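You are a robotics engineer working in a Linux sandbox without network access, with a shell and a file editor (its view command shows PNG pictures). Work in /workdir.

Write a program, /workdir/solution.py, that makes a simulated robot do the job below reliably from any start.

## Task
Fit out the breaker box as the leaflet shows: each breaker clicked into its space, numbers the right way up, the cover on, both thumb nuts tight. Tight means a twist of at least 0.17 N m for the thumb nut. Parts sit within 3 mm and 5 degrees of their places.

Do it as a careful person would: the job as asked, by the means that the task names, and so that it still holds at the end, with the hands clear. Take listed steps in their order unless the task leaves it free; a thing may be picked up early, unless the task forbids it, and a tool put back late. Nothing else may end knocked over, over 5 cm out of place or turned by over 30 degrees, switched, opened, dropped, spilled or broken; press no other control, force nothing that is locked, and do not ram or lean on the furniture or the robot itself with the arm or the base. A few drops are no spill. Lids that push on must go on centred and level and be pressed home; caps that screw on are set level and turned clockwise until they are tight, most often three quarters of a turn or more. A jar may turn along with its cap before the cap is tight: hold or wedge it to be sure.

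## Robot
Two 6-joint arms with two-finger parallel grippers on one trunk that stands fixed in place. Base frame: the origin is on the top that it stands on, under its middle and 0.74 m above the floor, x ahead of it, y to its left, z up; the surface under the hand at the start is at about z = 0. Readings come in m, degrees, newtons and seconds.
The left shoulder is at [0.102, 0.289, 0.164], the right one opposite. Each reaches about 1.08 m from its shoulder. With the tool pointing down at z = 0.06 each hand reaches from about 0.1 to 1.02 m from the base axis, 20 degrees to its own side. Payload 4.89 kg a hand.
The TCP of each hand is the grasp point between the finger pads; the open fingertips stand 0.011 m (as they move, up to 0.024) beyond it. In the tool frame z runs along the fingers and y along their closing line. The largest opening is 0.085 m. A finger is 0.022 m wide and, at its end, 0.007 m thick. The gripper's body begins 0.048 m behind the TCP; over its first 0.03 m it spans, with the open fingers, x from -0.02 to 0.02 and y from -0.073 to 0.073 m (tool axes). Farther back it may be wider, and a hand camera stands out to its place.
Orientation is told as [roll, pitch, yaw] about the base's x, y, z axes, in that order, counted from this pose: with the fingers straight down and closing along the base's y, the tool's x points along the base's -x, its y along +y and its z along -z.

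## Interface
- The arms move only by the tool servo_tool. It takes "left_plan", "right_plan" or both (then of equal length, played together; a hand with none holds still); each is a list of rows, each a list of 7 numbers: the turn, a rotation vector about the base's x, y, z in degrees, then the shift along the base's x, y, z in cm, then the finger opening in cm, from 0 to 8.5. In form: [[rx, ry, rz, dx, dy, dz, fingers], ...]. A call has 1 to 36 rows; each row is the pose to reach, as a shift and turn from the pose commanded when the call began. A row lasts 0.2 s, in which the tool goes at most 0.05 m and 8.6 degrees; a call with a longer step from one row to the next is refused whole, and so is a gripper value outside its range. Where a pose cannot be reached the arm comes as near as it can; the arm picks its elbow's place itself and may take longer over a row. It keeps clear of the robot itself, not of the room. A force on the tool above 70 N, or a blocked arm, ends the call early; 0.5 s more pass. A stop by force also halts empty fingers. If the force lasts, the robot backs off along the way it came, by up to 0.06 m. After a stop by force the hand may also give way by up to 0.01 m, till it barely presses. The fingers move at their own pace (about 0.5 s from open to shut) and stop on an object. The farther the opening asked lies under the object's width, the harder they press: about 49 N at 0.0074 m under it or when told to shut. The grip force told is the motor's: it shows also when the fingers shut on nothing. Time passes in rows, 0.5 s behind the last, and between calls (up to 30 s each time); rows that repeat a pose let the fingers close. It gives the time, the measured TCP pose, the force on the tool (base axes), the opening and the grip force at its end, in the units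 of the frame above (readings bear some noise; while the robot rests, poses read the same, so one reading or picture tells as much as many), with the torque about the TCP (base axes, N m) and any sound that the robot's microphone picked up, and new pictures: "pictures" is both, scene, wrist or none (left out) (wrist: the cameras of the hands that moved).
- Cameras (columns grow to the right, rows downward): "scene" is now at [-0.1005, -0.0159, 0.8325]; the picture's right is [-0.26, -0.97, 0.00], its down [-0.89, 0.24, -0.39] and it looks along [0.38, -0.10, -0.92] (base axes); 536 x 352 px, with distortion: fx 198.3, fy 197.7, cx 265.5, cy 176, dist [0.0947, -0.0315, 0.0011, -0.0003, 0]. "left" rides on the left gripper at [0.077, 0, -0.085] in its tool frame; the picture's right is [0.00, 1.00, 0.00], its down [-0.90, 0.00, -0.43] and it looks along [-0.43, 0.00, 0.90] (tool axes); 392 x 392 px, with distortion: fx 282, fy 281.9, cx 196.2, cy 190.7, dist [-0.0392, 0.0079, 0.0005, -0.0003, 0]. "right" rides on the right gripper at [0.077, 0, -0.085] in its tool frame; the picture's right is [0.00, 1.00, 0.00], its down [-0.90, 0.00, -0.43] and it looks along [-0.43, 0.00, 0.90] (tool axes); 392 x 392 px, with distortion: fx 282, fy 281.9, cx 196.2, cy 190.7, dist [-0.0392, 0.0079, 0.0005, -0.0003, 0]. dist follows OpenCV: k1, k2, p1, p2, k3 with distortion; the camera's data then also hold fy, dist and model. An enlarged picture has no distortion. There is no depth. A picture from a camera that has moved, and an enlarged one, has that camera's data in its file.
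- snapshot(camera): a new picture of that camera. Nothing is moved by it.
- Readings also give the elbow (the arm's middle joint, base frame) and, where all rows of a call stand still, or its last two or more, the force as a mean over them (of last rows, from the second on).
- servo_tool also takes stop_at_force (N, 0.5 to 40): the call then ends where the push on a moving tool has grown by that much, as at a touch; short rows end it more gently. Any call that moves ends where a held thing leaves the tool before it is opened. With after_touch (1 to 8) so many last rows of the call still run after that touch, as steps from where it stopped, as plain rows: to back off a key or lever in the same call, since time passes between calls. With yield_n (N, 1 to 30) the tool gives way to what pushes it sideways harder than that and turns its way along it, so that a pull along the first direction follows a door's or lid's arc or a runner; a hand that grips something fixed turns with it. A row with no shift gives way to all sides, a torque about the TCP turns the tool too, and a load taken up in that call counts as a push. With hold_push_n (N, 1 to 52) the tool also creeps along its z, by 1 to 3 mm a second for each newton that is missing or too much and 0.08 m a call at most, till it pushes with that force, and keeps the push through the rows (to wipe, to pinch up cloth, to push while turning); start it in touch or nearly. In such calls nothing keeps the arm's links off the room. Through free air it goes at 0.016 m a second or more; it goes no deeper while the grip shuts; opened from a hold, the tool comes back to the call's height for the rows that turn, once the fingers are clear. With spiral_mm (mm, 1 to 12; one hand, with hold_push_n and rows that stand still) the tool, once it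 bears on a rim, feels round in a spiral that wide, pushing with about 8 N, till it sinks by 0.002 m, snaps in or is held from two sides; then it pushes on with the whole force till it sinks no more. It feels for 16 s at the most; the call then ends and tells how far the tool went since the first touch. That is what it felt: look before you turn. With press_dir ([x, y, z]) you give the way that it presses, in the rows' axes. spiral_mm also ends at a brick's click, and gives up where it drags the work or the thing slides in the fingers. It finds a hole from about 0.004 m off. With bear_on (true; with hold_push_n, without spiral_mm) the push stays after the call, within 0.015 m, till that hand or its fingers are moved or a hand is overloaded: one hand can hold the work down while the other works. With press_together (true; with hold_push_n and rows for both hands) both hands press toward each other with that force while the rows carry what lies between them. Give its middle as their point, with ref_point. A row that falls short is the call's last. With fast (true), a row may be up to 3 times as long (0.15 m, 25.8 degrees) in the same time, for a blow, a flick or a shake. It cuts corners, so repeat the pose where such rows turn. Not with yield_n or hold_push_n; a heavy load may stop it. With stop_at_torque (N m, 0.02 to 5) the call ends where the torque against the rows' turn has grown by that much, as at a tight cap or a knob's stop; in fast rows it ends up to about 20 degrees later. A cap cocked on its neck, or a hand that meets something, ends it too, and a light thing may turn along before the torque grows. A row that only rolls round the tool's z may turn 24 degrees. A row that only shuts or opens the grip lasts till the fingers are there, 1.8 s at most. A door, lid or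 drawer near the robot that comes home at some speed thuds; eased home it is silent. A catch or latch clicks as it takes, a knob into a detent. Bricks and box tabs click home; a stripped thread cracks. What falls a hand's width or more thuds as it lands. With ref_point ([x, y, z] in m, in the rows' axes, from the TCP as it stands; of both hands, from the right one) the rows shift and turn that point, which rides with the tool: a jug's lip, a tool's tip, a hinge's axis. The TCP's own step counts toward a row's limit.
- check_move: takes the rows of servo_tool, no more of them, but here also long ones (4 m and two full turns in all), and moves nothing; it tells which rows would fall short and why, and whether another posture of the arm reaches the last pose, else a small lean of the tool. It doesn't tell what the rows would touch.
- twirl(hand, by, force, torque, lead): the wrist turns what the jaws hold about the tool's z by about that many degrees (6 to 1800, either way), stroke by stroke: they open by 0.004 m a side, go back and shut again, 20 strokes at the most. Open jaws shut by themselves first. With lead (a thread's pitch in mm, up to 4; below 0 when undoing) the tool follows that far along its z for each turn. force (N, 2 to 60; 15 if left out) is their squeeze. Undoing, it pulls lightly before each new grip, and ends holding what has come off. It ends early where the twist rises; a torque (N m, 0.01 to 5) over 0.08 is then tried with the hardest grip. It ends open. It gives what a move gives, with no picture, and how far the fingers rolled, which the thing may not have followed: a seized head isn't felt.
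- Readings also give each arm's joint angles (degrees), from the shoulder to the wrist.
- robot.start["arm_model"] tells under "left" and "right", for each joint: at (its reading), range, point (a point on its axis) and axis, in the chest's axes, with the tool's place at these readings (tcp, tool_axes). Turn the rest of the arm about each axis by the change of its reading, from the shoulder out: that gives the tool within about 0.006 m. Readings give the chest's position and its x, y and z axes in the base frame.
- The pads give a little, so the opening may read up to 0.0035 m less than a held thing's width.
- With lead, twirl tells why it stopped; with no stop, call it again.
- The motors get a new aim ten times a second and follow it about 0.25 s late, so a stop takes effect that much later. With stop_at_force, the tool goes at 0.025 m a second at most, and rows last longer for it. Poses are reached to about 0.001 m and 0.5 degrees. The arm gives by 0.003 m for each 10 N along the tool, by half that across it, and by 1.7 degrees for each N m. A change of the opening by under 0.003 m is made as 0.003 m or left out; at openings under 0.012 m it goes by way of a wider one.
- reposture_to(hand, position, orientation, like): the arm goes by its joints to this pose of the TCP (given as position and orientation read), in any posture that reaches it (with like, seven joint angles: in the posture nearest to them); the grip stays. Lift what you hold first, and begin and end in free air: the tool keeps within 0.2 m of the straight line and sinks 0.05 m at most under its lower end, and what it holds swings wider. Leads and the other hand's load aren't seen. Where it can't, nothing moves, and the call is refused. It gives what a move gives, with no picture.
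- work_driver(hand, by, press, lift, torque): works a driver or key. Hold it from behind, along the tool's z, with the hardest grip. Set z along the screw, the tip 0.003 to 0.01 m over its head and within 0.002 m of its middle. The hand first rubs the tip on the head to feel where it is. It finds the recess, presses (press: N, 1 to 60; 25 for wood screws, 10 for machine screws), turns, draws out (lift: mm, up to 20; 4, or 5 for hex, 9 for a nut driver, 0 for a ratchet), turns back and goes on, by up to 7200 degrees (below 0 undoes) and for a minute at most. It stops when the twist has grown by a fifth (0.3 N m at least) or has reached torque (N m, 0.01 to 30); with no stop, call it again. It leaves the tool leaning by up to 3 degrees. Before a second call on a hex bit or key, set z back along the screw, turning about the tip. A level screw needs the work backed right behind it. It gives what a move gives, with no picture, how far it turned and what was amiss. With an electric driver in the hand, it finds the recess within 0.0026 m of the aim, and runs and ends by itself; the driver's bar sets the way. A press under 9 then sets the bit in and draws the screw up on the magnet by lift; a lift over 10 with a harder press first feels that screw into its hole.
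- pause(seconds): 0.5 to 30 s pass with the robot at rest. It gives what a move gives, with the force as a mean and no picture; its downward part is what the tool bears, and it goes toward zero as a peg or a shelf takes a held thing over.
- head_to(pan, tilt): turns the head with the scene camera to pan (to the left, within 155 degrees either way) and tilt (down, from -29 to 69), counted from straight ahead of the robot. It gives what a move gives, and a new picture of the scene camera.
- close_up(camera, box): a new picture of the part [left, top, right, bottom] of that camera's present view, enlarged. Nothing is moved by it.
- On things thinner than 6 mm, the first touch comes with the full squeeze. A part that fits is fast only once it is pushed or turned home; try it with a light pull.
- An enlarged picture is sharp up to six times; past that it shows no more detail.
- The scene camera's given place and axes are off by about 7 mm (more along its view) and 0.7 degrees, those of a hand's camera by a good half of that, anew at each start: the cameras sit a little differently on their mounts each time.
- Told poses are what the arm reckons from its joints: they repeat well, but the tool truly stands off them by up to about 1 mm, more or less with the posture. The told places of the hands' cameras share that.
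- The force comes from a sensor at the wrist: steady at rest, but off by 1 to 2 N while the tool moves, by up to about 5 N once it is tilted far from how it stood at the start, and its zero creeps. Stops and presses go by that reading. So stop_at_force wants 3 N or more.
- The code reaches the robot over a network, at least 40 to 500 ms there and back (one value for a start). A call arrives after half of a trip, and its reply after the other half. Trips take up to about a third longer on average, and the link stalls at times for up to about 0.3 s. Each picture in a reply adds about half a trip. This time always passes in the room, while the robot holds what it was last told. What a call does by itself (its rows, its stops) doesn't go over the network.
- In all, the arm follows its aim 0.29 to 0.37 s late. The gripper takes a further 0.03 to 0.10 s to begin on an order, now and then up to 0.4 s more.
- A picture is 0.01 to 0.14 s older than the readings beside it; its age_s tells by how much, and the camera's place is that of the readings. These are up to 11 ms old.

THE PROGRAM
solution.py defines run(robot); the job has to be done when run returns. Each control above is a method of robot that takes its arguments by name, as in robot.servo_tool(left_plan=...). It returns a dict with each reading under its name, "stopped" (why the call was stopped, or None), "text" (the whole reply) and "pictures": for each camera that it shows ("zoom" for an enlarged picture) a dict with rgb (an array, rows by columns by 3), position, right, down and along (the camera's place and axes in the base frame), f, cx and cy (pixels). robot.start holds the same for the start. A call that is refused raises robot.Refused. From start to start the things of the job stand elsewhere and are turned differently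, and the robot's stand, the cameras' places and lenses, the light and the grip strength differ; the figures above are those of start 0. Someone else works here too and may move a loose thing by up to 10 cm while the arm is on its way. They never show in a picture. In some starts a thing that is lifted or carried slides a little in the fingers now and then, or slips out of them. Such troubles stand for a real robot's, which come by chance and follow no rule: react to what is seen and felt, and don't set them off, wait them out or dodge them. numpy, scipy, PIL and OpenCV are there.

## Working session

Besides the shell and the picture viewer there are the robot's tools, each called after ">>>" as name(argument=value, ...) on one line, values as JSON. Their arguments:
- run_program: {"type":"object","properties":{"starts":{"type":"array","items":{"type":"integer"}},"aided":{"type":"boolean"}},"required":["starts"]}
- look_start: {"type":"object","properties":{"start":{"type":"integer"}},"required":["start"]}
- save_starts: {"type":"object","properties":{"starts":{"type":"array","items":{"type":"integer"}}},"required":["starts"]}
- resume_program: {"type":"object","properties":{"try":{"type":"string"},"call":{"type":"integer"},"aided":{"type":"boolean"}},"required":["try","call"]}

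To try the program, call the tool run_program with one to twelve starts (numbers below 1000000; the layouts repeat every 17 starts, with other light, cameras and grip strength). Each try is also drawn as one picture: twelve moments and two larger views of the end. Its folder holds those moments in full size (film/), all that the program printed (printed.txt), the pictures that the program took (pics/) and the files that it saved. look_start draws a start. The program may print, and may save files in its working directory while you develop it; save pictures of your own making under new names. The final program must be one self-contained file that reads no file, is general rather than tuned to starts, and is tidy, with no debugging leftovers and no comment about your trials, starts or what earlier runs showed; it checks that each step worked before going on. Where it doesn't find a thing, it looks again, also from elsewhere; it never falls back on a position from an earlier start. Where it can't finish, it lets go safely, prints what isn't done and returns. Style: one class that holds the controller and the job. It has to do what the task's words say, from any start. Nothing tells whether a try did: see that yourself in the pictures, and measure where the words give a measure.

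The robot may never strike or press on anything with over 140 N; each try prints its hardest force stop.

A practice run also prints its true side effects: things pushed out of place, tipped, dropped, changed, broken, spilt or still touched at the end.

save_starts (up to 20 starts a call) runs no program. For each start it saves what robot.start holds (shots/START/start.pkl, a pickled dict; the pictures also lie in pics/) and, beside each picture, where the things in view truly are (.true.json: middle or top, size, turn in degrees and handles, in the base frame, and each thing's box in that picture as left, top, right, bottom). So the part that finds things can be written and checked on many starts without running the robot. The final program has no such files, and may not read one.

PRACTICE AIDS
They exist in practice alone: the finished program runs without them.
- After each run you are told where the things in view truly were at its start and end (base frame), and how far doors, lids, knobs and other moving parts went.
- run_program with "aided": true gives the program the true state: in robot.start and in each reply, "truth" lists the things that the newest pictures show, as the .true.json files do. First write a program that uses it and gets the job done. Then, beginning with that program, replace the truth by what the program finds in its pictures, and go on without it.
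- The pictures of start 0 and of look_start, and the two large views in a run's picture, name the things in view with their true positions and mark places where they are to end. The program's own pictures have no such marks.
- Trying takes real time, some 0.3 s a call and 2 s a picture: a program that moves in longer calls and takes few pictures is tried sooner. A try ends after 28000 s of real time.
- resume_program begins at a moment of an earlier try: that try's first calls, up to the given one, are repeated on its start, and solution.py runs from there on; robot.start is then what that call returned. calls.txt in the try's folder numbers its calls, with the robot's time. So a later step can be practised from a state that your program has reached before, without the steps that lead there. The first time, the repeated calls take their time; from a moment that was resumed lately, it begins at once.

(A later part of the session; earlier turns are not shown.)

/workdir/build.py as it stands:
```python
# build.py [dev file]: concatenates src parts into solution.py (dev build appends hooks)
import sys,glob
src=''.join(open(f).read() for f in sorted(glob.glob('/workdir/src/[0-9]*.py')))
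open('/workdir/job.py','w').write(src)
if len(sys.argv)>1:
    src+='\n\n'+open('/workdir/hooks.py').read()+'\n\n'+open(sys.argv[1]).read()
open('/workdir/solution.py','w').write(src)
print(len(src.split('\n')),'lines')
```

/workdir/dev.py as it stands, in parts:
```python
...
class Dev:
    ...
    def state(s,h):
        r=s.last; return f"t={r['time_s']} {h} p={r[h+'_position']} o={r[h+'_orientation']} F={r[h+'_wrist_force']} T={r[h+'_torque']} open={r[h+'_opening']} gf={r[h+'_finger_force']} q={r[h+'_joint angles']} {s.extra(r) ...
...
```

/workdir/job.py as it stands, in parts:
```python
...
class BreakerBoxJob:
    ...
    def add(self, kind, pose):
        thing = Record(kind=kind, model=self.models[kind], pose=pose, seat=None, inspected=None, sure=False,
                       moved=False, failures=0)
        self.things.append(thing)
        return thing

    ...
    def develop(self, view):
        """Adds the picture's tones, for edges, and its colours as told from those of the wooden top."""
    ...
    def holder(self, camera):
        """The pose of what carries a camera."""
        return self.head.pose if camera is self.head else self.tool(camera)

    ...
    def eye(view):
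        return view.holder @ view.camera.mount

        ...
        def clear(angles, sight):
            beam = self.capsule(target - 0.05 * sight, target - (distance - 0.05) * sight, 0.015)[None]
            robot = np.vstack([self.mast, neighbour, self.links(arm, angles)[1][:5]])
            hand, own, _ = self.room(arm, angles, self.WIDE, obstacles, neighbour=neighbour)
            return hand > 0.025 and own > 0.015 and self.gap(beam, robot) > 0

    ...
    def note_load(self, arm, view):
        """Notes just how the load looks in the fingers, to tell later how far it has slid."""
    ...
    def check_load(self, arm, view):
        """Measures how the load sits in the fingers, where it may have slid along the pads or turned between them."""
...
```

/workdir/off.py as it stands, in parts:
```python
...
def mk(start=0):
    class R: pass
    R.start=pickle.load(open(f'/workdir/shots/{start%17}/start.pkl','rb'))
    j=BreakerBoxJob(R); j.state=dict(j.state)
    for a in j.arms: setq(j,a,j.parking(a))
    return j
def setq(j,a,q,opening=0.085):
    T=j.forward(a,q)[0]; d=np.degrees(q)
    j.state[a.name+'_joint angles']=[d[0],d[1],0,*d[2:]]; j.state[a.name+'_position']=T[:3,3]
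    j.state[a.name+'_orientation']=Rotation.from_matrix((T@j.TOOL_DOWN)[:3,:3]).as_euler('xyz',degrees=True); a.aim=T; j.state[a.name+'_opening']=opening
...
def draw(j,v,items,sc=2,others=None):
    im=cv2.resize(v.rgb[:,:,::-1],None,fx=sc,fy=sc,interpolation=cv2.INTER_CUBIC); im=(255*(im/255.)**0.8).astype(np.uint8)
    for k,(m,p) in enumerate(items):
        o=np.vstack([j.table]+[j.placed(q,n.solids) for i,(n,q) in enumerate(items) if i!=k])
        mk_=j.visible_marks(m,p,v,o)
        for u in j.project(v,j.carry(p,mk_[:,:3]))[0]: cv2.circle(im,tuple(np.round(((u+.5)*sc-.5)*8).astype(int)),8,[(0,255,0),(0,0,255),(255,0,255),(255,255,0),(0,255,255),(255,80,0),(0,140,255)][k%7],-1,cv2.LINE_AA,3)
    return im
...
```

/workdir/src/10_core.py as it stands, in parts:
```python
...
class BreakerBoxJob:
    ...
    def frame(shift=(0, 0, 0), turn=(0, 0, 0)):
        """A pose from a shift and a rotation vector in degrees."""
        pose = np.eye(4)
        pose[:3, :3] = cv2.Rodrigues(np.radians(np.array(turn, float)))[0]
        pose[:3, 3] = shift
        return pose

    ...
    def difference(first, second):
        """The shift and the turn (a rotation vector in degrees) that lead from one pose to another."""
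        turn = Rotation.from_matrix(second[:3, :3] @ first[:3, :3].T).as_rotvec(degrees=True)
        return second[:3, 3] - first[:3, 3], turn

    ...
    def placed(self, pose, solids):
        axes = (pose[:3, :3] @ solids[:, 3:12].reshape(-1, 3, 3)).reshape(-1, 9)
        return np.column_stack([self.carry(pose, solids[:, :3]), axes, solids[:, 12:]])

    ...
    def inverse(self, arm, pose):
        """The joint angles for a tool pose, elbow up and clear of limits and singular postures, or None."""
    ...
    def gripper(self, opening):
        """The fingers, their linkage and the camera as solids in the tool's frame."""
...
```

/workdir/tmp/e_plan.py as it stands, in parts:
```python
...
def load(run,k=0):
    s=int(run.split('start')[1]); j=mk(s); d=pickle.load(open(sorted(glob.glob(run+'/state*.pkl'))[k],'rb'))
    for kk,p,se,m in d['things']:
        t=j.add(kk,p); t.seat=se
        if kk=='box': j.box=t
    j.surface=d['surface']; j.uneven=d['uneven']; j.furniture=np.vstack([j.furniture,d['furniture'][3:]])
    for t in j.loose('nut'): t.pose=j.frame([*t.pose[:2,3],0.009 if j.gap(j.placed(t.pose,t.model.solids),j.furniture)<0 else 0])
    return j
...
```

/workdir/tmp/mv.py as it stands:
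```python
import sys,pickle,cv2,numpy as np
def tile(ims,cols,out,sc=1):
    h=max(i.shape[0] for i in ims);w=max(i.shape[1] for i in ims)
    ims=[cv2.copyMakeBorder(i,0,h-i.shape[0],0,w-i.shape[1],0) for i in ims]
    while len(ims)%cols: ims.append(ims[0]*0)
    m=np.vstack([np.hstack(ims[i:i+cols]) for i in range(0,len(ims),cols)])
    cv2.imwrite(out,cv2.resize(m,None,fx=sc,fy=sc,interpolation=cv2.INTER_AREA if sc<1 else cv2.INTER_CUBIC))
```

View /workdir/tmp/m.png

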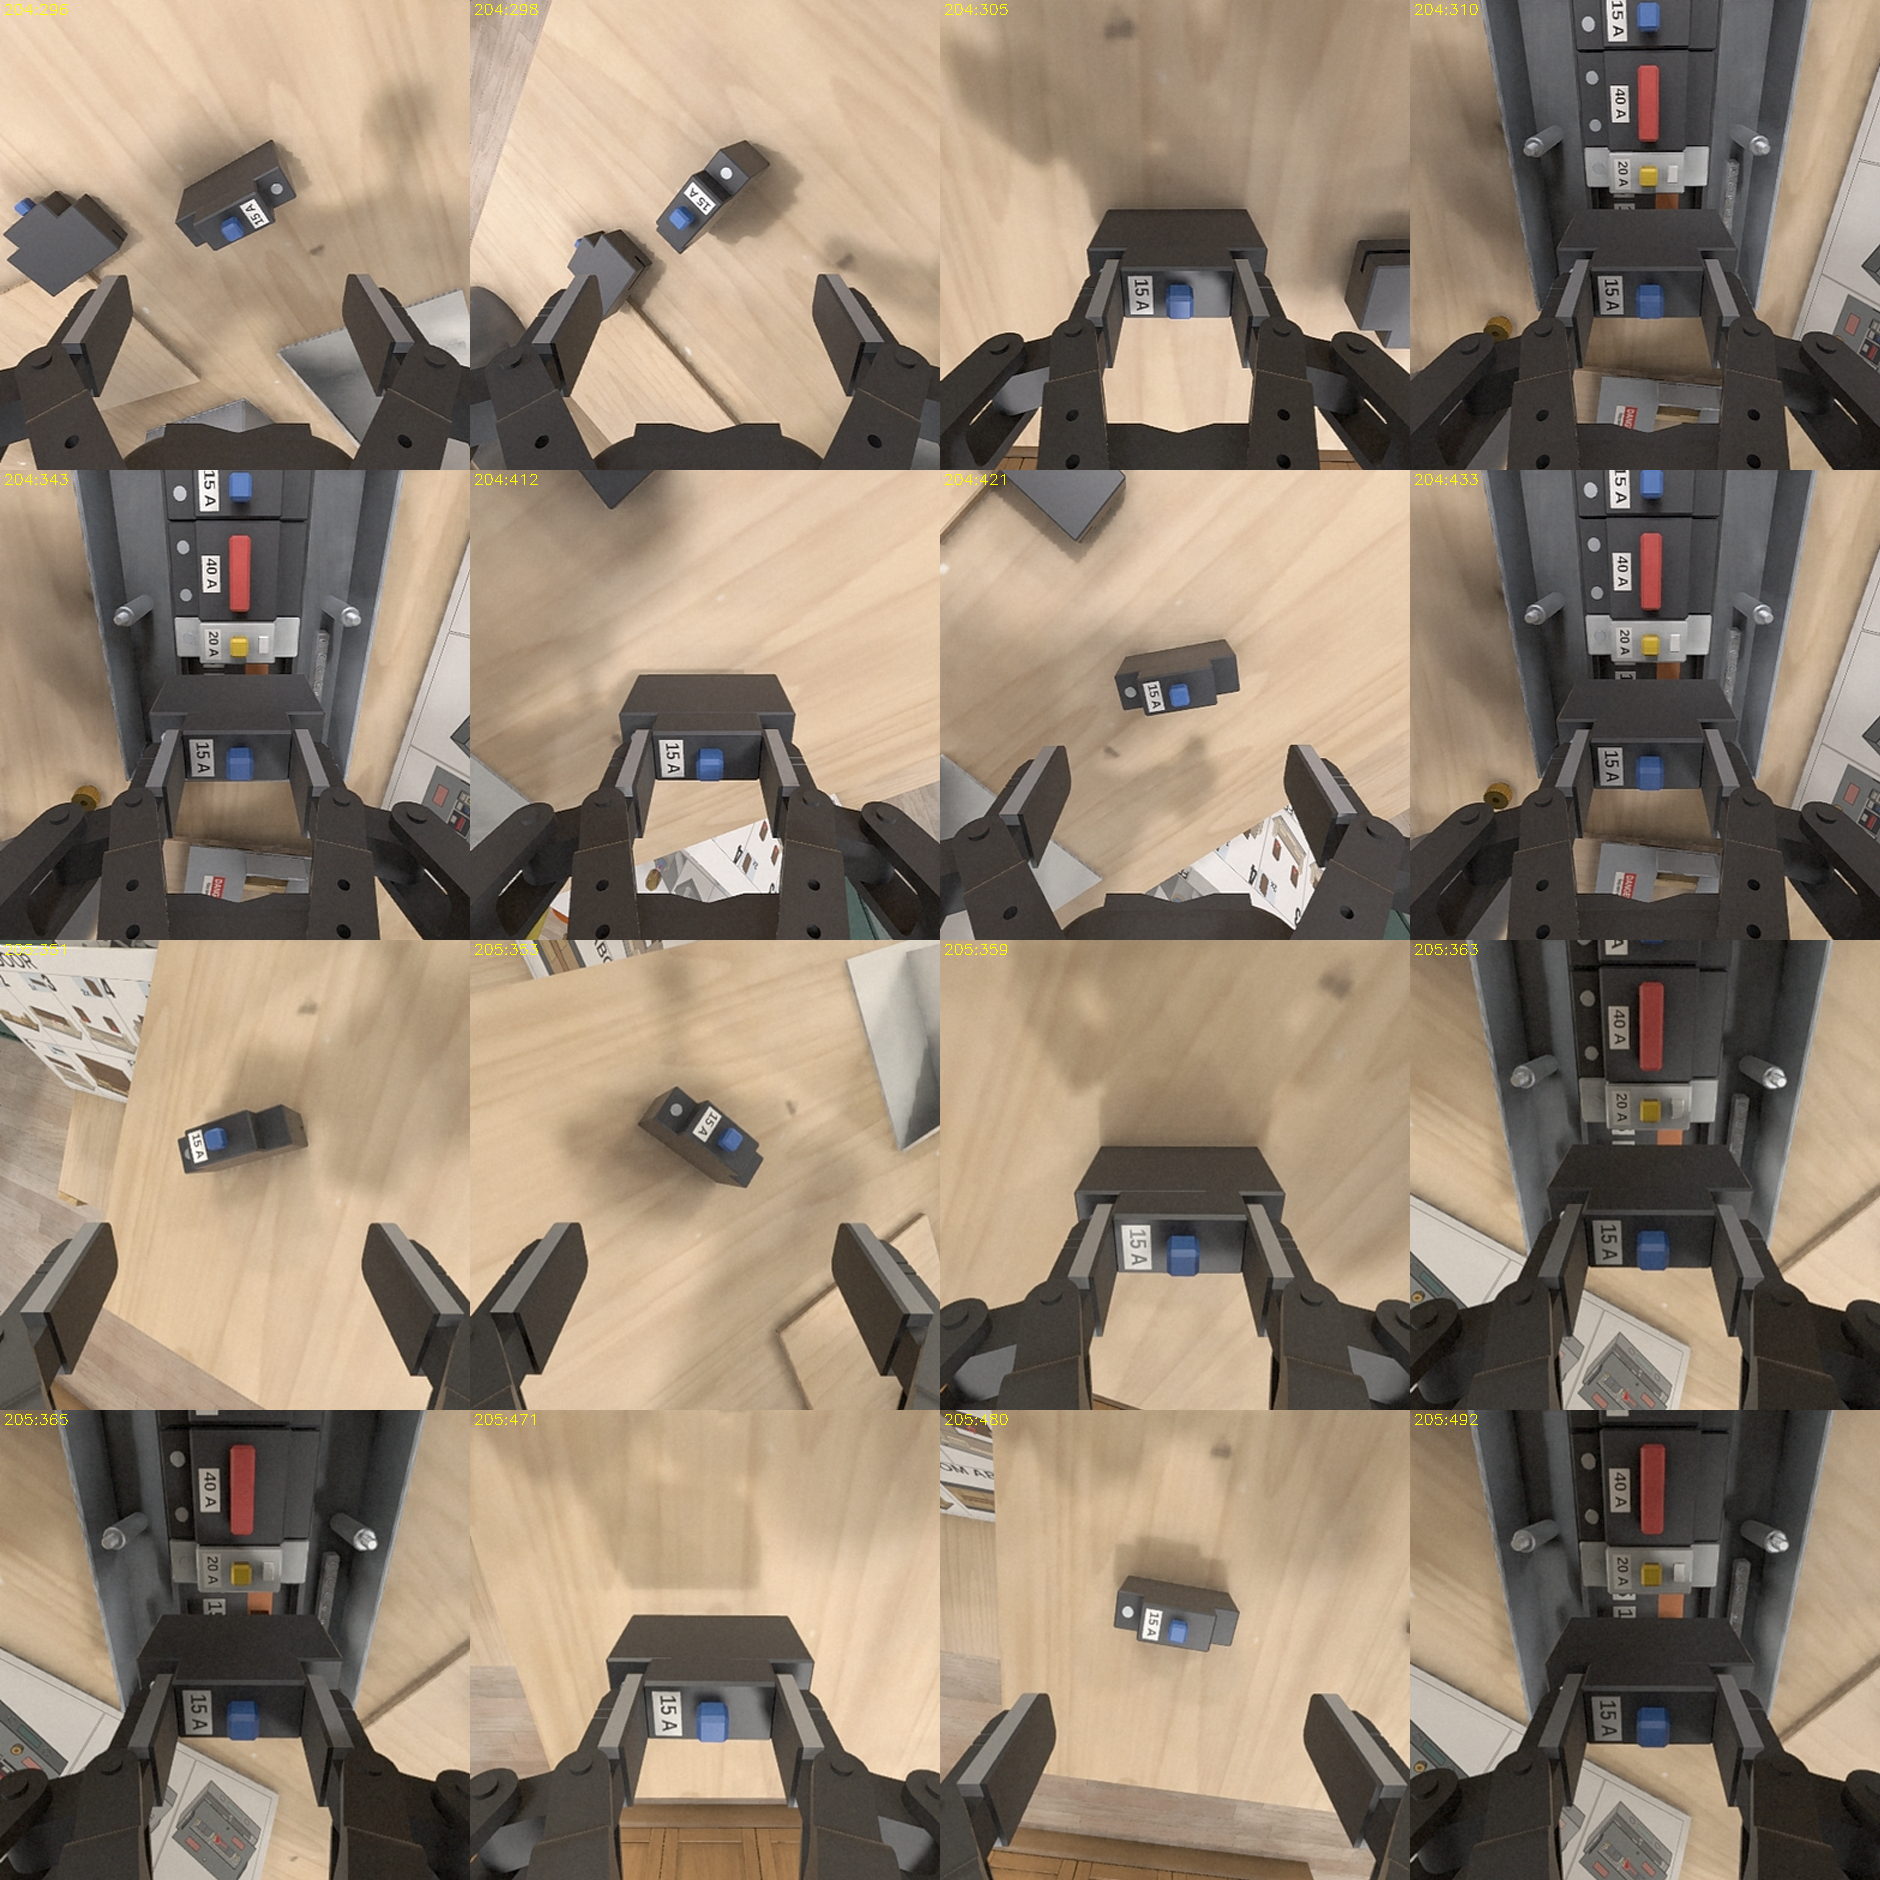

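```bash
cd /workdir; sed -n 303,346p runs/023_start204/calls.txt | tr '\n' ';'; cat > solution.py <<'EOF'
import numpy as np
def run(robot):
    s=robot.start
    hand=min(("left","right"),key=lambda h:s[h+"_position"][2])
    def show(tag,r): print(tag,r[hand+"_position"],r[hand+"_orientation"],"F",r[hand+"_wrist_force"],"T",r[hand+"_torque"],r[hand+"_opening"],r["stopped"])
    def truth():
        for x in robot.close_up(camera="scene",box=[200,100,340,200]).get("truth") or []: print("   ",x)
    show("start",s); print(s["text"][-300:]); truth(); robot.snapshot(camera=hand)
    def go(dz,n,**k): return robot.servo_tool(**{hand+"_plan":[[0,0,0,0,0,dz*(i+1)/n,0] for i in range(n)]},**k)
    show("up",go(0.4,1))
    for i in range(10):
        r=go(-0.1,1); show("down",r)
        if r[hand+"_wrist_force"][2]>14: break
    truth(); robot.snapshot(camera=hand)
EOF
```

```text
303 640.2 s servo_tool;304 642.1 s servo_tool;305 642.3 s close_up;306 644.1 s servo_tool;307 645.7 s servo_tool;308 652.6 s servo_tool;309 654.0 s servo_tool;310 654.1 s close_up;311 655.4 s servo_tool;312 660.8 s servo_tool;313 661.9 s servo_tool;314 663.1 s servo_tool;315 664.6 s servo_tool;316 665.7 s servo_tool;317 666.9 s servo_tool;318 668.4 s servo_tool;319 669.5 s servo_tool;320 670.7 s servo_tool;321 672.2 s servo_tool;322 673.4 s servo_tool;323 674.6 s servo_tool;324 676.1 s servo_tool;325 677.2 s servo_tool;326 678.4 s servo_tool;327 679.9 s servo_tool;328 681.0 s servo_tool;329 682.2 s servo_tool;330 683.6 s servo_tool;331 684.8 s servo_tool;332 685.9 s servo_tool;333 687.4 s servo_tool;334 688.6 s servo_tool;335 689.8 s servo_tool;336 691.4 s servo_tool;337 692.6 s servo_tool;338 693.7 s servo_tool;339 695.2 s servo_tool;340 696.4 s servo_tool;341 698.9 s servo_tool;342 701.3 s servo_tool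;343 701.5 s close_up;344 704.1 s servo_tool;345 704.2 s close_up;346 705.5 s servo_tool;
```

>>> resume_program(try="023_start204", call=312, aided=true)

```text
start 204: the program ran to its end; ended at 673 s after 15 calls; force stops 0; side effects: sub breaker4 is still touched; picture: runs/027_start204/film.png
truly, at the start (base frame, m): breaker box middle [0.256, -0.09, 0.034], turned -87.0 degrees; slotted steel cover middle [0.298, -0.455, 0.036], turned -95.0 degrees; ground-fault breaker middle [0.156, 0.144, 0.044], turned -93.0 degrees; single breaker middle [0.343, 0.349, 0.017], turned 55.0 degrees; double breaker middle [0.156, 0.287, 0.034], turned 166.0 degrees; ground-fault breaker middle [0.285, 0.269, 0.021], turned 39.0 degrees; single breaker middle [0.341, 0.132, 0.018], turned -3.0 degrees; single breaker middle [0.132, 0.212, 0.021], turned 140.0 degrees; ground-fault breaker middle [0.269, 0.189, 0.044], turned -93.0 degrees; thumb nut middle [0.122, -0.283, 0.008], turned 161.0 degrees; leaflet middle [0.51, -0.1, 0.133], turned -90.0 degrees
truly, at the end (base frame, m): breaker box middle [0.256, -0.09, 0.034], turned -87.0 degrees; slotted steel cover middle [0.298, -0.455, 0.036], turned -95.0 degrees; ground-fault breaker middle [0.257, -0.103, 0.046], turned -86.0 degrees; single breaker middle [0.343, 0.349, 0.017], turned 55.0 degrees; double breaker middle [0.255, -0.065, 0.046], turned -86.0 degrees; ground-fault breaker middle [0.262, -0.179, 0.046], turned -86.0 degrees; single breaker middle [0.259, -0.128, 0.047], turned -87.0 degrees; single breaker middle [0.252, -0.027, 0.046], turned -86.0 degrees; ground-fault breaker middle [0.251, -0.001, 0.046], turned -86.0 degrees; thumb nut middle [0.122, -0.283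, 0.008], turned 161.0 degrees; thumb nut middle [0.013, -0.298, 0.008], turned 171.0 degrees; leaflet middle [0.51, -0.1, 0.133], turned -90.0 degrees; cover board middle [0.269, -0.453, 0.012], turned -95.0 degrees; breaker board middle [0.215, 0.221, 0.005], turned -93.0 degrees
 0.1, 2.4] T [-0.01, -0.03, 0.03] 0.0441 None
down [0.259, -0.1284, 0.0868] [-0.1, -0.2, -86.5] F [-0.5, 0.8, 5.2] T [0.01, -0.05, 0.03] 0.0441 None
down [0.2591, -0.1284, 0.0868] [-0.1, -0.1, -86.5] F [-1.1, 1.1, 7.1] T [0.09, -0.04, 0.04] 0.0441 None
down [0.2592, -0.1285, 0.0868] [-0.1, -0.1, -86.5] F [-1.0, 1.7, 9.7] T [0.12, 0.03, 0.05] 0.0441 None
down [0.2593, -0.1285, 0.0867] [-0.1, 0.0, -86.5] F [-1.6, 2.2, 12.3] T [0.17, 0.01, 0.06] 0.0441 None
down [0.2593, -0.1285, 0.0867] [-0.1, 0.0, -86.5] F [-1.4, 2.4, 12.1] T [0.15, 0.03, 0.05] 0.0441 None
    {'name': 'breaker box', 'centre': [0.256, -0.09, 0.034], 'size': [0.25, 0.17, 0.067], 'yaw': -87.0, 'tilt': 0, 'foot_top_z': [0.0, 0.067]}
    {'name': 'slotted steel cover', 'centre': [0.298, -0.455, 0.036], 'size': [0.25, 0.17, 0.026], 'yaw': -95.0, 'tilt': 0, 'foot_top_z': [0.023, 0.049]}
    {'name': 'ground-fault breaker', 'centre': [0.257, -0.103, 0.046], 'size': [0.025, 0.076, 0.069], 'yaw': -86.0, 'tilt': 0, 'foot_top_z': [0.011, 0.08]}
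    {'name': 'single breaker', 'centre': [0.343, 0.349, 0.017], 'size': [0.025, 0.076, 0.069], 'yaw': 55.0, 'tilt': 96, 'foot_top_z': [-0.002, 0.036]}
    {'name': 'double breaker', 'centre': [0.255, -0.065, 0.046], 'size': [0.05, 0.076, 0.069], 'yaw': -86.0, 'tilt': 0, 'foot_top_z': [0.011, 0.08]}
    {'name': 'ground-fault breaker', 'centre': [0.262, -0.179, 0.046], 'size': [0.025, 0.076, 0.069], 'yaw': -86.0, 'tilt': 0, 'foot_top_z': [0.011, 0.08]}
    {'name': 'single breaker', 'centre': [0.259, -0.128, 0.047], 'size': [0.025, 0.076, 0.069], 'yaw': -87.0, 'tilt': 0, 'foot_top_z': [0.012, 0.081]}
    {'name': 'single breaker', 'centre': [0.252, -0.027, 0.046], 'size': [0.025, 0.076, 0.069], 'yaw': -86.0, 'tilt': 0, 'foot_top_z': [0.011, 0.08]}
    {'name': 'ground-fault breaker', 'centre': [0.251, -0.001, 0.046], 'size': [0.025, 0.076, 0.069], 'yaw': -86.0, 'tilt': 0, 'foot_top_z': [0.011, 0.08]}
    {'name': 'thumb nut', 'centre': [0.122, -0.283, 0.008], 'size': [0.025, 0.025, 0.016], 'yaw': 161.0, 'tilt': 0, 'foot_top_z': [0.0, 0.016]}
    {'name': 'leaflet', 'centre': [0.51, -0.1, 0.133], 'size': [0.42, 0.193, 0.265], 'yaw': -90.0, 'tilt': 0, 'foot_top_z': [0.0, 0.265]}
    {'name': 'cover board', 'centre': [0.269, -0.453, 0.012], 'size': [0.22, 0.235, 0.023], 'yaw': -95.0, 'tilt': 0, 'foot_top_z': [0.0, 0.023]}
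    {'name': 'breaker board', 'centre': [0.215, 0.221, 0.005], 'size': [0.21, 0.21, 0.009], 'yaw': -93.0, 'tilt': 0, 'foot_top_z': [0.0, 0.009]}
```

```bash
cd /workdir; cat runs/027_start204/printed.txt | cut -c1-260; ls runs/027_start204/pics
```

```text
start [0.2588, -0.1282, 0.087] [0.0, -0.2, -86.5] F [0.2, -0.1, 0.2] T [-0.03, -0.02, 0.02] 0.0441 stopped in row 23 (left hand): the force on the tool changed by as much as was asked; the commanded pose now lies on the row's line, as far along as the tool got
0.0]
chest position: [0.0002, -0.0001, 0.1641]
chest axes: [[1.0, 0.0, 0.0], [0.0, 1.0, 0.0], [0.0, 0.0, 1.0]]
head pan, tilt: [0.0, 66.0]
stopped in row 23 (left hand): the force on the tool changed by as much as was asked; the commanded pose now lies on the row's line, as far along as the tool got
    {'name': 'breaker box', 'centre': [0.256, -0.09, 0.034], 'size': [0.25, 0.17, 0.067], 'yaw': -87.0, 'tilt': 0, 'foot_top_z': [0.0, 0.067]}
    {'name': 'slotted steel cover', 'centre': [0.298, -0.455, 0.036], 'size': [0.25, 0.17, 0.026], 'yaw': -95.0, 'tilt': 0, 'foot_top_z': [0.023, 0.049]}
    {'name': 'ground-fault breaker', 'centre': [0.257, -0.103, 0.046], 'size': [0.025, 0.076, 0.069], 'yaw': -86.0, 'tilt': 0, 'foot_top_z': [0.011, 0.08]}
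    {'name': 'single breaker', 'centre': [0.343, 0.349, 0.017], 'size': [0.025, 0.076, 0.069], 'yaw': 55.0, 'tilt': 96, 'foot_top_z': [-0.002, 0.036]}
    {'name': 'double breaker', 'centre': [0.255, -0.065, 0.046], 'size': [0.05, 0.076, 0.069], 'yaw': -86.0, 'tilt': 0, 'foot_top_z': [0.011, 0.08]}
    {'name': 'ground-fault breaker', 'centre': [0.262, -0.179, 0.046], 'size': [0.025, 0.076, 0.069], 'yaw': -86.0, 'tilt': 0, 'foot_top_z': [0.011, 0.08]}
    {'name': 'single breaker', 'centre': [0.259, -0.128, 0.047], 'size': [0.025, 0.076, 0.069], 'yaw': -87.0, 'tilt': 0, 'foot_top_z': [0.012, 0.082]}
    {'name': 'single breaker', 'centre': [0.252, -0.027, 0.046], 'size': [0.025, 0.076, 0.069], 'yaw': -86.0, 'tilt': 0, 'foot_top_z': [0.011, 0.08]}
    {'name': 'ground-fault breaker', 'centre': [0.251, -0.001, 0.046], 'size': [0.025, 0.076, 0.069], 'yaw': -86.0, 'tilt': 0, 'foot_top_z': [0.011, 0.08]}
    {'name': 'thumb nut', 'centre': [0.122, -0.283, 0.008], 'size': [0.025, 0.025, 0.016], 'yaw': 161.0, 'tilt': 0, 'foot_top_z': [0.0, 0.016]}
    {'name': 'leaflet', 'centre': [0.51, -0.1, 0.133], 'size': [0.42, 0.193, 0.265], 'yaw': -90.0, 'tilt': 0, 'foot_top_z': [0.0, 0.265]}
    {'name': 'cover board', 'centre': [0.269, -0.453, 0.012], 'size': [0.22, 0.235, 0.023], 'yaw': -95.0, 'tilt': 0, 'foot_top_z': [0.0, 0.023]}
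    {'name': 'breaker board', 'centre': [0.215, 0.221, 0.005], 'size': [0.21, 0.21, 0.009], 'yaw': -93.0, 'tilt': 0, 'foot_top_z': [0.0, 0.009]}
up [0.2588, -0.128, 0.0906] [-0.1, -0.2, -86.5] F [-0.1, 0.1, -2.0] T [-0.07, -0.06, 0.02] 0.0441 None
down [0.2588, -0.1281, 0.0902] [-0.1, -0.2, -86.5] F [-0.6, 0.3, -1.6] T [-0.1, -0.14, 0.01] 0.0441 None
down [0.2589, -0.128, 0.0885] [-0.1, -0.2, -86.5] F [-0.2, 0.2, -1.6] T [-0.08, -0.07, 0.02] 0.0441 None
down [0.2589, -0.128, 0.0882] [-0.1, -0.2, -86.5] F [-0.2, -0.4, -1.0] T [0.0, -0.07, 0.02] 0.0441 None
down [0.2589, -0.1282, 0.087] [-0.1, -0.2, -86.5] F [-0.2, -0.3, -0.2] T [-0.01, -0.07, 0.03] 0.0441 None
down [0.259, -0.1283, 0.0869] [0.0, -0.2, -86.5] F [-0.1, 0.1, 2.4] T [-0.01, -0.03, 0.03] 0.0441 None
down [0.259, -0.1284, 0.0868] [-0.1, -0.2, -86.5] F [-0.5, 0.8, 5.2] T [0.01, -0.05, 0.03] 0.0441 None
down [0.2591, -0.1284, 0.0868] [-0.1, -0.1, -86.5] F [-1.1, 1.1, 7.1] T [0.09, -0.04, 0.04] 0.0441 None
down [0.2592, -0.1285, 0.0868] [-0.1, -0.1, -86.5] F [-1.0, 1.7, 9.7] T [0.12, 0.03, 0.05] 0.0441 None
down [0.2593, -0.1285, 0.0867] [-0.1, 0.0, -86.5] F [-1.6, 2.2, 12.3] T [0.17, 0.01, 0.06] 0.0441 None
down [0.2593, -0.1285, 0.0867] [-0.1, 0.0, -86.5] F [-1.4, 2.4, 12.1] T [0.15, 0.03, 0.05] 0.0441 None
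    {'name': 'breaker box', 'centre': [0.256, -0.09, 0.034], 'size': [0.25, 0.17, 0.067], 'yaw': -87.0, 'tilt': 0, 'foot_top_z': [0.0, 0.067]}
    {'name': 'slotted steel cover', 'centre': [0.298, -0.455, 0.036], 'size': [0.25, 0.17, 0.026], 'yaw': -95.0, 'tilt': 0, 'foot_top_z': [0.023, 0.049]}
    {'name': 'ground-fault breaker', 'centre': [0.257, -0.103, 0.046], 'size': [0.025, 0.076, 0.069], 'yaw': -86.0, 'tilt': 0, 'foot_top_z': [0.011, 0.08]}
    {'name': 'single breaker', 'centre': [0.343, 0.349, 0.017], 'size': [0.025, 0.076, 0.069], 'yaw': 55.0, 'tilt': 96, 'foot_top_z': [-0.002, 0.036]}
    {'name': 'double breaker', 'centre': [0.255, -0.065, 0.046], 'size': [0.05, 0.076, 0.069], 'yaw': -86.0, 'tilt': 0, 'foot_top_z': [0.011, 0.08]}
    {'name': 'ground-fault breaker', 'centre': [0.262, -0.179, 0.046], 'size': [0.025, 0.076, 0.069], 'yaw': -86.0, 'tilt': 0, 'foot_top_z': [0.011, 0.08]}
    {'name': 'single breaker', 'centre': [0.259, -0.128, 0.047], 'size': [0.025, 0.076, 0.069], 'yaw': -87.0, 'tilt': 0, 'foot_top_z': [0.012, 0.081]}
    {'name': 'single breaker', 'centre': [0.252, -0.027, 0.046], 'size': [0.025, 0.076, 0.069], 'yaw': -86.0, 'tilt': 0, 'foot_top_z': [0.011, 0.08]}
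    {'name': 'ground-fault breaker', 'centre': [0.251, -0.001, 0.046], 'size': [0.025, 0.076, 0.069], 'yaw': -86.0, 'tilt': 0, 'foot_top_z': [0.011, 0.08]}
    {'name': 'thumb nut', 'centre': [0.122, -0.283, 0.008], 'size': [0.025, 0.025, 0.016], 'yaw': 161.0, 'tilt': 0, 'foot_top_z': [0.0, 0.016]}
    {'name': 'leaflet', 'centre': [0.51, -0.1, 0.133], 'size': [0.42, 0.193, 0.265], 'yaw': -90.0, 'tilt': 0, 'foot_top_z': [0.0, 0.265]}
    {'name': 'cover board', 'centre': [0.269, -0.453, 0.012], 'size': [0.22, 0.235, 0.023], 'yaw': -95.0, 'tilt': 0, 'foot_top_z': [0.0, 0.023]}
    {'name': 'breaker board', 'centre': [0.215, 0.221, 0.005], 'size': [0.21, 0.21, 0.009], 'yaw': -93.0, 'tilt': 0, 'foot_top_z': [0.0, 0.009]}
355_zoom.json
355_zoom.png
356_left.json
356_left.png
369_zoom.json
369_zoom.png
370_left.json
370_left.png
```

```bash
cd /workdir; python build.py; cat off.py | head -60; cat runs/023_start204/pics/345_zoom.json; cat > tmp/e13.py <<'EOF'
import sys,glob,json,numpy as np
sys.path.insert(0,'/workdir'); from job import BreakerBoxJob as B
for run in sys.argv[1:]:
    L=[l.split() for l in open('/workdir/runs/%s/calls.txt'%run)]
    C=[int(l[0]) for l in L if l[3]=='close_up']
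    P=sorted(glob.glob('/workdir/runs/%s/pics/*_zoom.json'%run),key=lambda f:int(f.split('/')[-1].split('_')[0]))
    out=[]
    for k,l in enumerate(L):
        if l[3]=='check_move' and L[k+1][3]=='close_up':
            c=C[C.index(int(L[k+1][0]))+1]; d=json.load(open(P[C.index(c)]))
            E=np.eye(4); E[:3]=np.column_stack([d[x] for x in('right','down','along','position')]); T=E@np.linalg.inv(B.CAMERA_MOUNT)
            if T[2,2]<-0.995: out.append('%d:(%.0f,%.0f) z%.1f'%(c,*T[:3,3]*1000))
    print(run,' '.join(out))
EOF
python tmp/e13.py 023_start{200..211}
```

```text
1826 lines
import pickle,numpy as np,time,glob,cv2,importlib,sys
from job import *
np.set_printoptions(precision=3,suppress=True,linewidth=200)
def mk(start=0):
    class R: pass
    R.start=pickle.load(open(f'/workdir/shots/{start%17}/start.pkl','rb'))
    j=BreakerBoxJob(R); j.state=dict(j.state)
    for a in j.arms: setq(j,a,j.parking(a))
    return j
def setq(j,a,q,opening=0.085):
    T=j.forward(a,q)[0]; d=np.degrees(q)
    j.state[a.name+'_joint angles']=[d[0],d[1],0,*d[2:]]; j.state[a.name+'_position']=T[:3,3]
    j.state[a.name+'_orientation']=Rotation.from_matrix((T@j.TOOL_DOWN)[:3,:3]).as_euler('xyz',degrees=True); a.aim=T; j.state[a.name+'_opening']=opening
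def view(j,run,i,mount=False):
    d=pickle.load(open(f'{run}/v{i:03d}.pkl','rb'))
    cam={'left':j.arms[0],'right':j.arms[1],'scene':j.head}[d['camera']]
    if mount: cam.mount=d['mount']
    d['robot']=np.vstack([j.mast[:-1],d['robot'][3:]]) if d['robot'][2,2]>0.8 else d['robot']
    v=Record(camera=cam,holder=d['holder'],focal=d['focal'],centre=d['centre'],rgb=d['rgb'],robot=d['robot'],truth=d['truth'],id=i,things=d['things'])
    return j.develop(v)
sys.path.insert(0,'/workdir/tmp')
from mv import tile
def draw(j,v,items,sc=2,others=None):
    im=cv2.resize(v.rgb[:,:,::-1],None,fx=sc,fy=sc,interpolation=cv2.INTER_CUBIC); im=(255*(im/255.)**0.8).astype(np.uint8)
    for k,(m,p) in enumerate(items):
        o=np.vstack([j.table]+[j.placed(q,n.solids) for i,(n,q) in enumerate(items) if i!=k])
        mk_=j.visible_marks(m,p,v,o)
        for u in j.project(v,j.carry(p,mk_[:,:3]))[0]: cv2.circle(im,tuple(np.round(((u+.5)*sc-.5)*8).astype(int)),8,[(0,255,0),(0,0,255),(255,0,255),(255,255,0),(0,255,255),(255,80,0),(0,140,255)][k%7],-1,cv2.LINE_AA,3)
    return im
def yaw(p): return np.degrees(np.arctan2(p[1,0],p[0,0]))
def truth(run,n): return [t for t in pickle.load(open(run+'/truth.pkl','rb')) if t['name'].endswith(n)]
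def calmk(s):
    c=pickle.load(open('/workdir/tmp/cal.pkl','rb'))[s]; j=mk(s)
    for cam,m,w in zip([*j.arms,j.head],c['mounts'],c['wood']): cam.mount=m; cam.wood=w
    j.box=j.add('box',c['box']); return j,f'/workdir/runs/010_start{s}'
DATA=[0,1,2,3,5,6,7,9,10,12,13]
{"position": [0.4813, 0.239, 0.1554], "right": [-0.9998, -0.0217, -0.0009], "down": [-0.0199, 0.9032, 0.4287], "along": [-0.0084, 0.4286, -0.9034], "f": 272.7, "cx": 196.0, "cy": 190.8, "age_s": 0.026}023_start200 72:(560,400) z69.6 95:(340,230) z79.3 117:(231,179) z79.0 158:(561,359) z69.9 180:(230,241) z78.3 202:(341,172) z79.1 244:(560,379) z70.2 271:(349,-168) z49.7 303:(222,-232) z37.4 327:(124,-222) z29.8
023_start201 71:(462,400) z70.3 94:(327,372) z79.3 119:(209,273) z79.5 181:(382,161) z69.7 203:(317,258) z78.4 225:(331,430) z78.4 250:(215,335) z77.5 275:(303,-169) z50.6 298:(113,-178) z31.6 335:(17,-205) z28.7
023_start202 71:(580,441) z70.1 95:(345,314) z78.6 117:(346,372) z78.2 139:(233,265) z78.3 181:(400,143) z69.8 223:(581,442) z70.2 265:(581,442) z70.3 291:(337,-150) z51.0 314:(151,-187) z28.5 342:(216,-333) z38.9
023_start203 54:(157,296) z36.7 94:(536,365) z69.8 117:(333,219) z77.8 139:(225,164) z78.7 162:(296,280) z28.4 201:(536,365) z70.4 223:(223,225) z78.4 265:(536,365) z69.7 327:(536,365) z70.4 353:(352,-245) z50.3 378:(147,-317) z29.2 441:(156,-196) z29.3
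023_start204 126:(539,414) z69.9 149:(267,190) z78.7 172:(155,144) z78.3 197:(156,144) z78.2 239:(540,415) z70.0 261:(480,316) z70.0 305:(480,316) z70.3 429:(483,313) z69.8 470:(479,356) z69.6 498:(308,-331) z50.3 527:(122,-282) z29.6 607:(121,-186) z29.2
023_start205 76:(69,180) z69.5 119:(569,419) z70.1 161:(528,359) z69.6 204:(89,180) z70.2 230:(86,179) z70.1 295:(568,419) z70.7 318:(340,224) z78.1 359:(569,419) z69.5 488:(569,419) z69.4 529:(89,180) z70.0 554:(89,181) z69.8 580:(343,-467) z50.7 607:(22,-205) z29.0 653:(329,-159) z28.5
023_start206 90:(559,419) z70.2 113:(229,180) z79.4 136:(339,232) z78.0 177:(559,420) z70.1 218:(118,180) z70.0 259:(559,420) z70.0 308:(118,180) z70.2 335:(345,-222) z51.9 361:(148,-249) z28.8 407:(339,-180) z28.5
023_start207 71:(521,358) z69.4 94:(344,234) z78.2 116:(338,292) z79.2 139:(241,172) z78.4 162:(233,234) z78.2 185:(331,350) z78.1 227:(520,358) z69.7 256:(355,-223) z48.4 291:(211,-224) z35.8 314:(199,-341) z37.2
023_start208 74:(180,-163) z69.4 136:(561,375) z69.9 198:(561,376) z69.3 261:(560,376) z69.9 283:(341,175) z77.9 306:(230,243) z78.4 346:(561,396) z69.6 373:(358,-231) z49.4 399:(154,-280) z29.0 446:(180,-183) z28.7
023_start209 112:(499,342) z69.3 136:(330,278) z78.1 159:(323,220) z79.1 201:(499,342) z69.9 224:(215,243) z78.0 246:(341,157) z28.7 285:(499,342) z70.1 347:(500,363) z70.3 374:(313,-260) z51.4 399:(88,-221) z28.8 424:(196,-310) z38.7
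023_start210 97:(552,354) z69.7 152:(552,356) z70.1 174:(252,140) z27.8 212:(551,356) z69.9 273:(551,355) z70.1 314:(551,357) z69.5 359:(551,356) z69.2 400:(552,374) z69.6 468:(551,355) z69.3 494:(325,-233) z51.2 524:(107,-270) z29.4 574:(92,-185) z29.2
023_start211 90:(501,400) z70.0 115:(331,304) z77.9 139:(333,245) z78.1 182:(481,381) z70.5 224:(481,381) z70.6 267:(481,381) z70.7 314:(480,381) z69.7 347:(349,-499) z50.1 373:(162,-258) z29.0 403:(100,-282) z29.5 428:(160,-258) z29.3
```

```bash
cd /workdir; cat > tmp/plain.py <<'EOF'
import sys,json; sys.path.insert(0,'/workdir')
from off import *
class Plain:
    def __init__(s,run):
        s.j=mk(int(run.split('start')[1])); s.L=[l.split() for l in open('/workdir/runs/%s/calls.txt'%run)]
        s.C=[int(l[0]) for l in s.L if l[3]=='close_up']
        s.P=sorted(glob.glob('/workdir/runs/%s/pics/*_zoom.json'%run),key=lambda f:int(f.split('/')[-1].split('_')[0]))
    def view(s,c,arm,opening=0.085):
        j=s.j; f=s.P[s.C.index(c)]; d=json.load(open(f)); E=np.eye(4); E[:3]=np.column_stack([d[x] for x in('right','down','along','position')])
        T=E@np.linalg.inv(j.CAMERA_MOUNT); T[:3,:3]=Rotation.from_matrix(T[:3,:3]).as_matrix()
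        q=j.inverse(arm,T)
        if q is not None: setq(j,arm,q,opening)
        j.state[arm.name+'_position']=T[:3,3]; j.state[arm.name+'_orientation']=Rotation.from_matrix((T@j.TOOL_DOWN)[:3,:3]).as_euler('xyz',degrees=True)
        v=Record(camera=arm,holder=T,focal=d['f'],centre=(d['cx'],d['cy']),rgb=cv2.imread(f[:-4]+'png')[:,:,::-1].copy(),robot=j.placed(T,j.gripper(opening)[:-1]),id=c)
        return j.develop(v)
EOF
cat > tmp/e14.py <<'EOF'
from plain import *
r1=lambda x:np.round(x,1).tolist()
ims=[]
for run,box,cal,grip,rest in (('023_start204',(0.256,-0.09,-87),None,305,(310,343,345,378,412)),('023_start205',(0.262,-0.005,38),None,359,(363,365,401,437,471))):
    p=Plain(run); j=p.j; a=j.arms[0]
    print(p.C[:16])
    first=[c for c in p.C if json.load(open(p.P[p.C.index(c)]))['position'][2]<0.6][:10]
    V=[p.view(c,a) for c in first[5:]]
    pose,s,n=j.fit(j.models['box'],j.frame((box[0],box[1],0),(0,0,box[2])),V,(15,15,3,.3,.3,3),(11,9,7,5,4,3,2,1.5,1.5),camera=a); print('cal',first,s,n)
    v=p.view(grip,a,0.044); m=j.models['single']
    best=None
    for g in [g for g in m.grasps if g.home]:
        r=j.fit(m,v.holder@np.linalg.inv(g.pose),[v],(1,.2,.2,.05,.05,.05),(2,1.5,1),axes=v.holder[:3,:3])
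        if best is None or r[1]>best[0]: best=(r[1],g)
    g=best[1]; t=j.add('single',v.holder@np.linalg.inv(g.pose)); a.load=Record(thing=t,grasp=g,pose=np.linalg.inv(g.pose),looks=m)
    j.note_load(a,v); print('grip',best[0],len(a.load.looks.marks),r1(j.difference(np.linalg.inv(g.pose),a.load.pose)[0]*1000))
    fit=j.fit; S=[]
    def f(*x,**k): r=fit(*x,**k); S.append(r); return r
    j.fit=f; ims.append(draw(j,v,[(m,v.holder@a.load.pose)])[250:620,200:600])
    for c in rest:
        v=p.view(c,a,0.044); S.clear(); j.check_load(a,v); d=j.difference(np.linalg.inv(g.pose),a.load.pose)
        print(c,'sup %.2f/%d best %.2f'%(*S[0][1:],max(s[1] for s in S)),'origin',r1(d[0]*1000),r1(d[1]))
        ims.append(draw(j,v,[(m,v.holder@a.load.pose)])[250:620,200:600])
cv2.imwrite('tmp/m.png',np.vstack([np.hstack(ims[i:i+3]) for i in range(0,12,3)]))
EOF
PYTHONPATH=$PYTHONPATH:/workdir/tmp OMP_NUM_THREADS=1 python tmp/e14.py
```

```text
[6, 7, 9, 11, 13, 15, 17, 21, 23, 25, 27, 29, 33, 34, 35, 37]
cal [9, 11, 13, 15, 17, 21, 23, 25, 27, 29] 0.91902107 2230
grip 0.76309717 114 [0.4, -0.1, 0.2]
310 sup 0.98/114 best 0.98 origin [0.7, -0.1, -0.1] [0.0, 0.0, 0.0]
343 sup 0.79/114 best 0.79 origin [2.0, -0.1, 4.4] [0.0, 2.7, 0.0]
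345 sup 0.99/114 best 0.99 origin [1.5, -0.2, 4.8] [0.1, 0.9, 0.0]
378 sup 0.98/114 best 0.98 origin [1.6, -0.3, 4.6] [0.1, 1.0, 0.0]
412 sup 1.00/114 best 1.00 origin [1.7, -0.2, 4.7] [0.1, 1.2, -0.0]
[6, 7, 9, 11, 13, 15, 18, 22, 24, 26, 28, 31, 33, 34, 35, 37]
cal [9, 11, 13, 15, 18, 22, 24, 26, 28, 31] 0.9109731 2265
grip 0.8787879 93 [0.4, -0.1, 0.1]
363 sup 0.86/92 best 0.86 origin [1.9, -0.1, 4.1] [-0.0, 3.8, 0.0]
365 sup 0.84/91 best 0.84 origin [1.6, -0.1, 4.6] [-0.1, 3.8, 0.0]
401 sup 0.85/90 best 0.85 origin [1.9, -0.1, 4.5] [-0.1, 4.2, 0.0]
437 sup 0.84/90 best 0.84 origin [1.8, -0.1, 4.2] [-0.1, 4.1, 0.0]
471 sup 0.81/91 best 0.81 origin [2.3, -0.1, 3.4] [-0.1, 4.2, 0.0]
```

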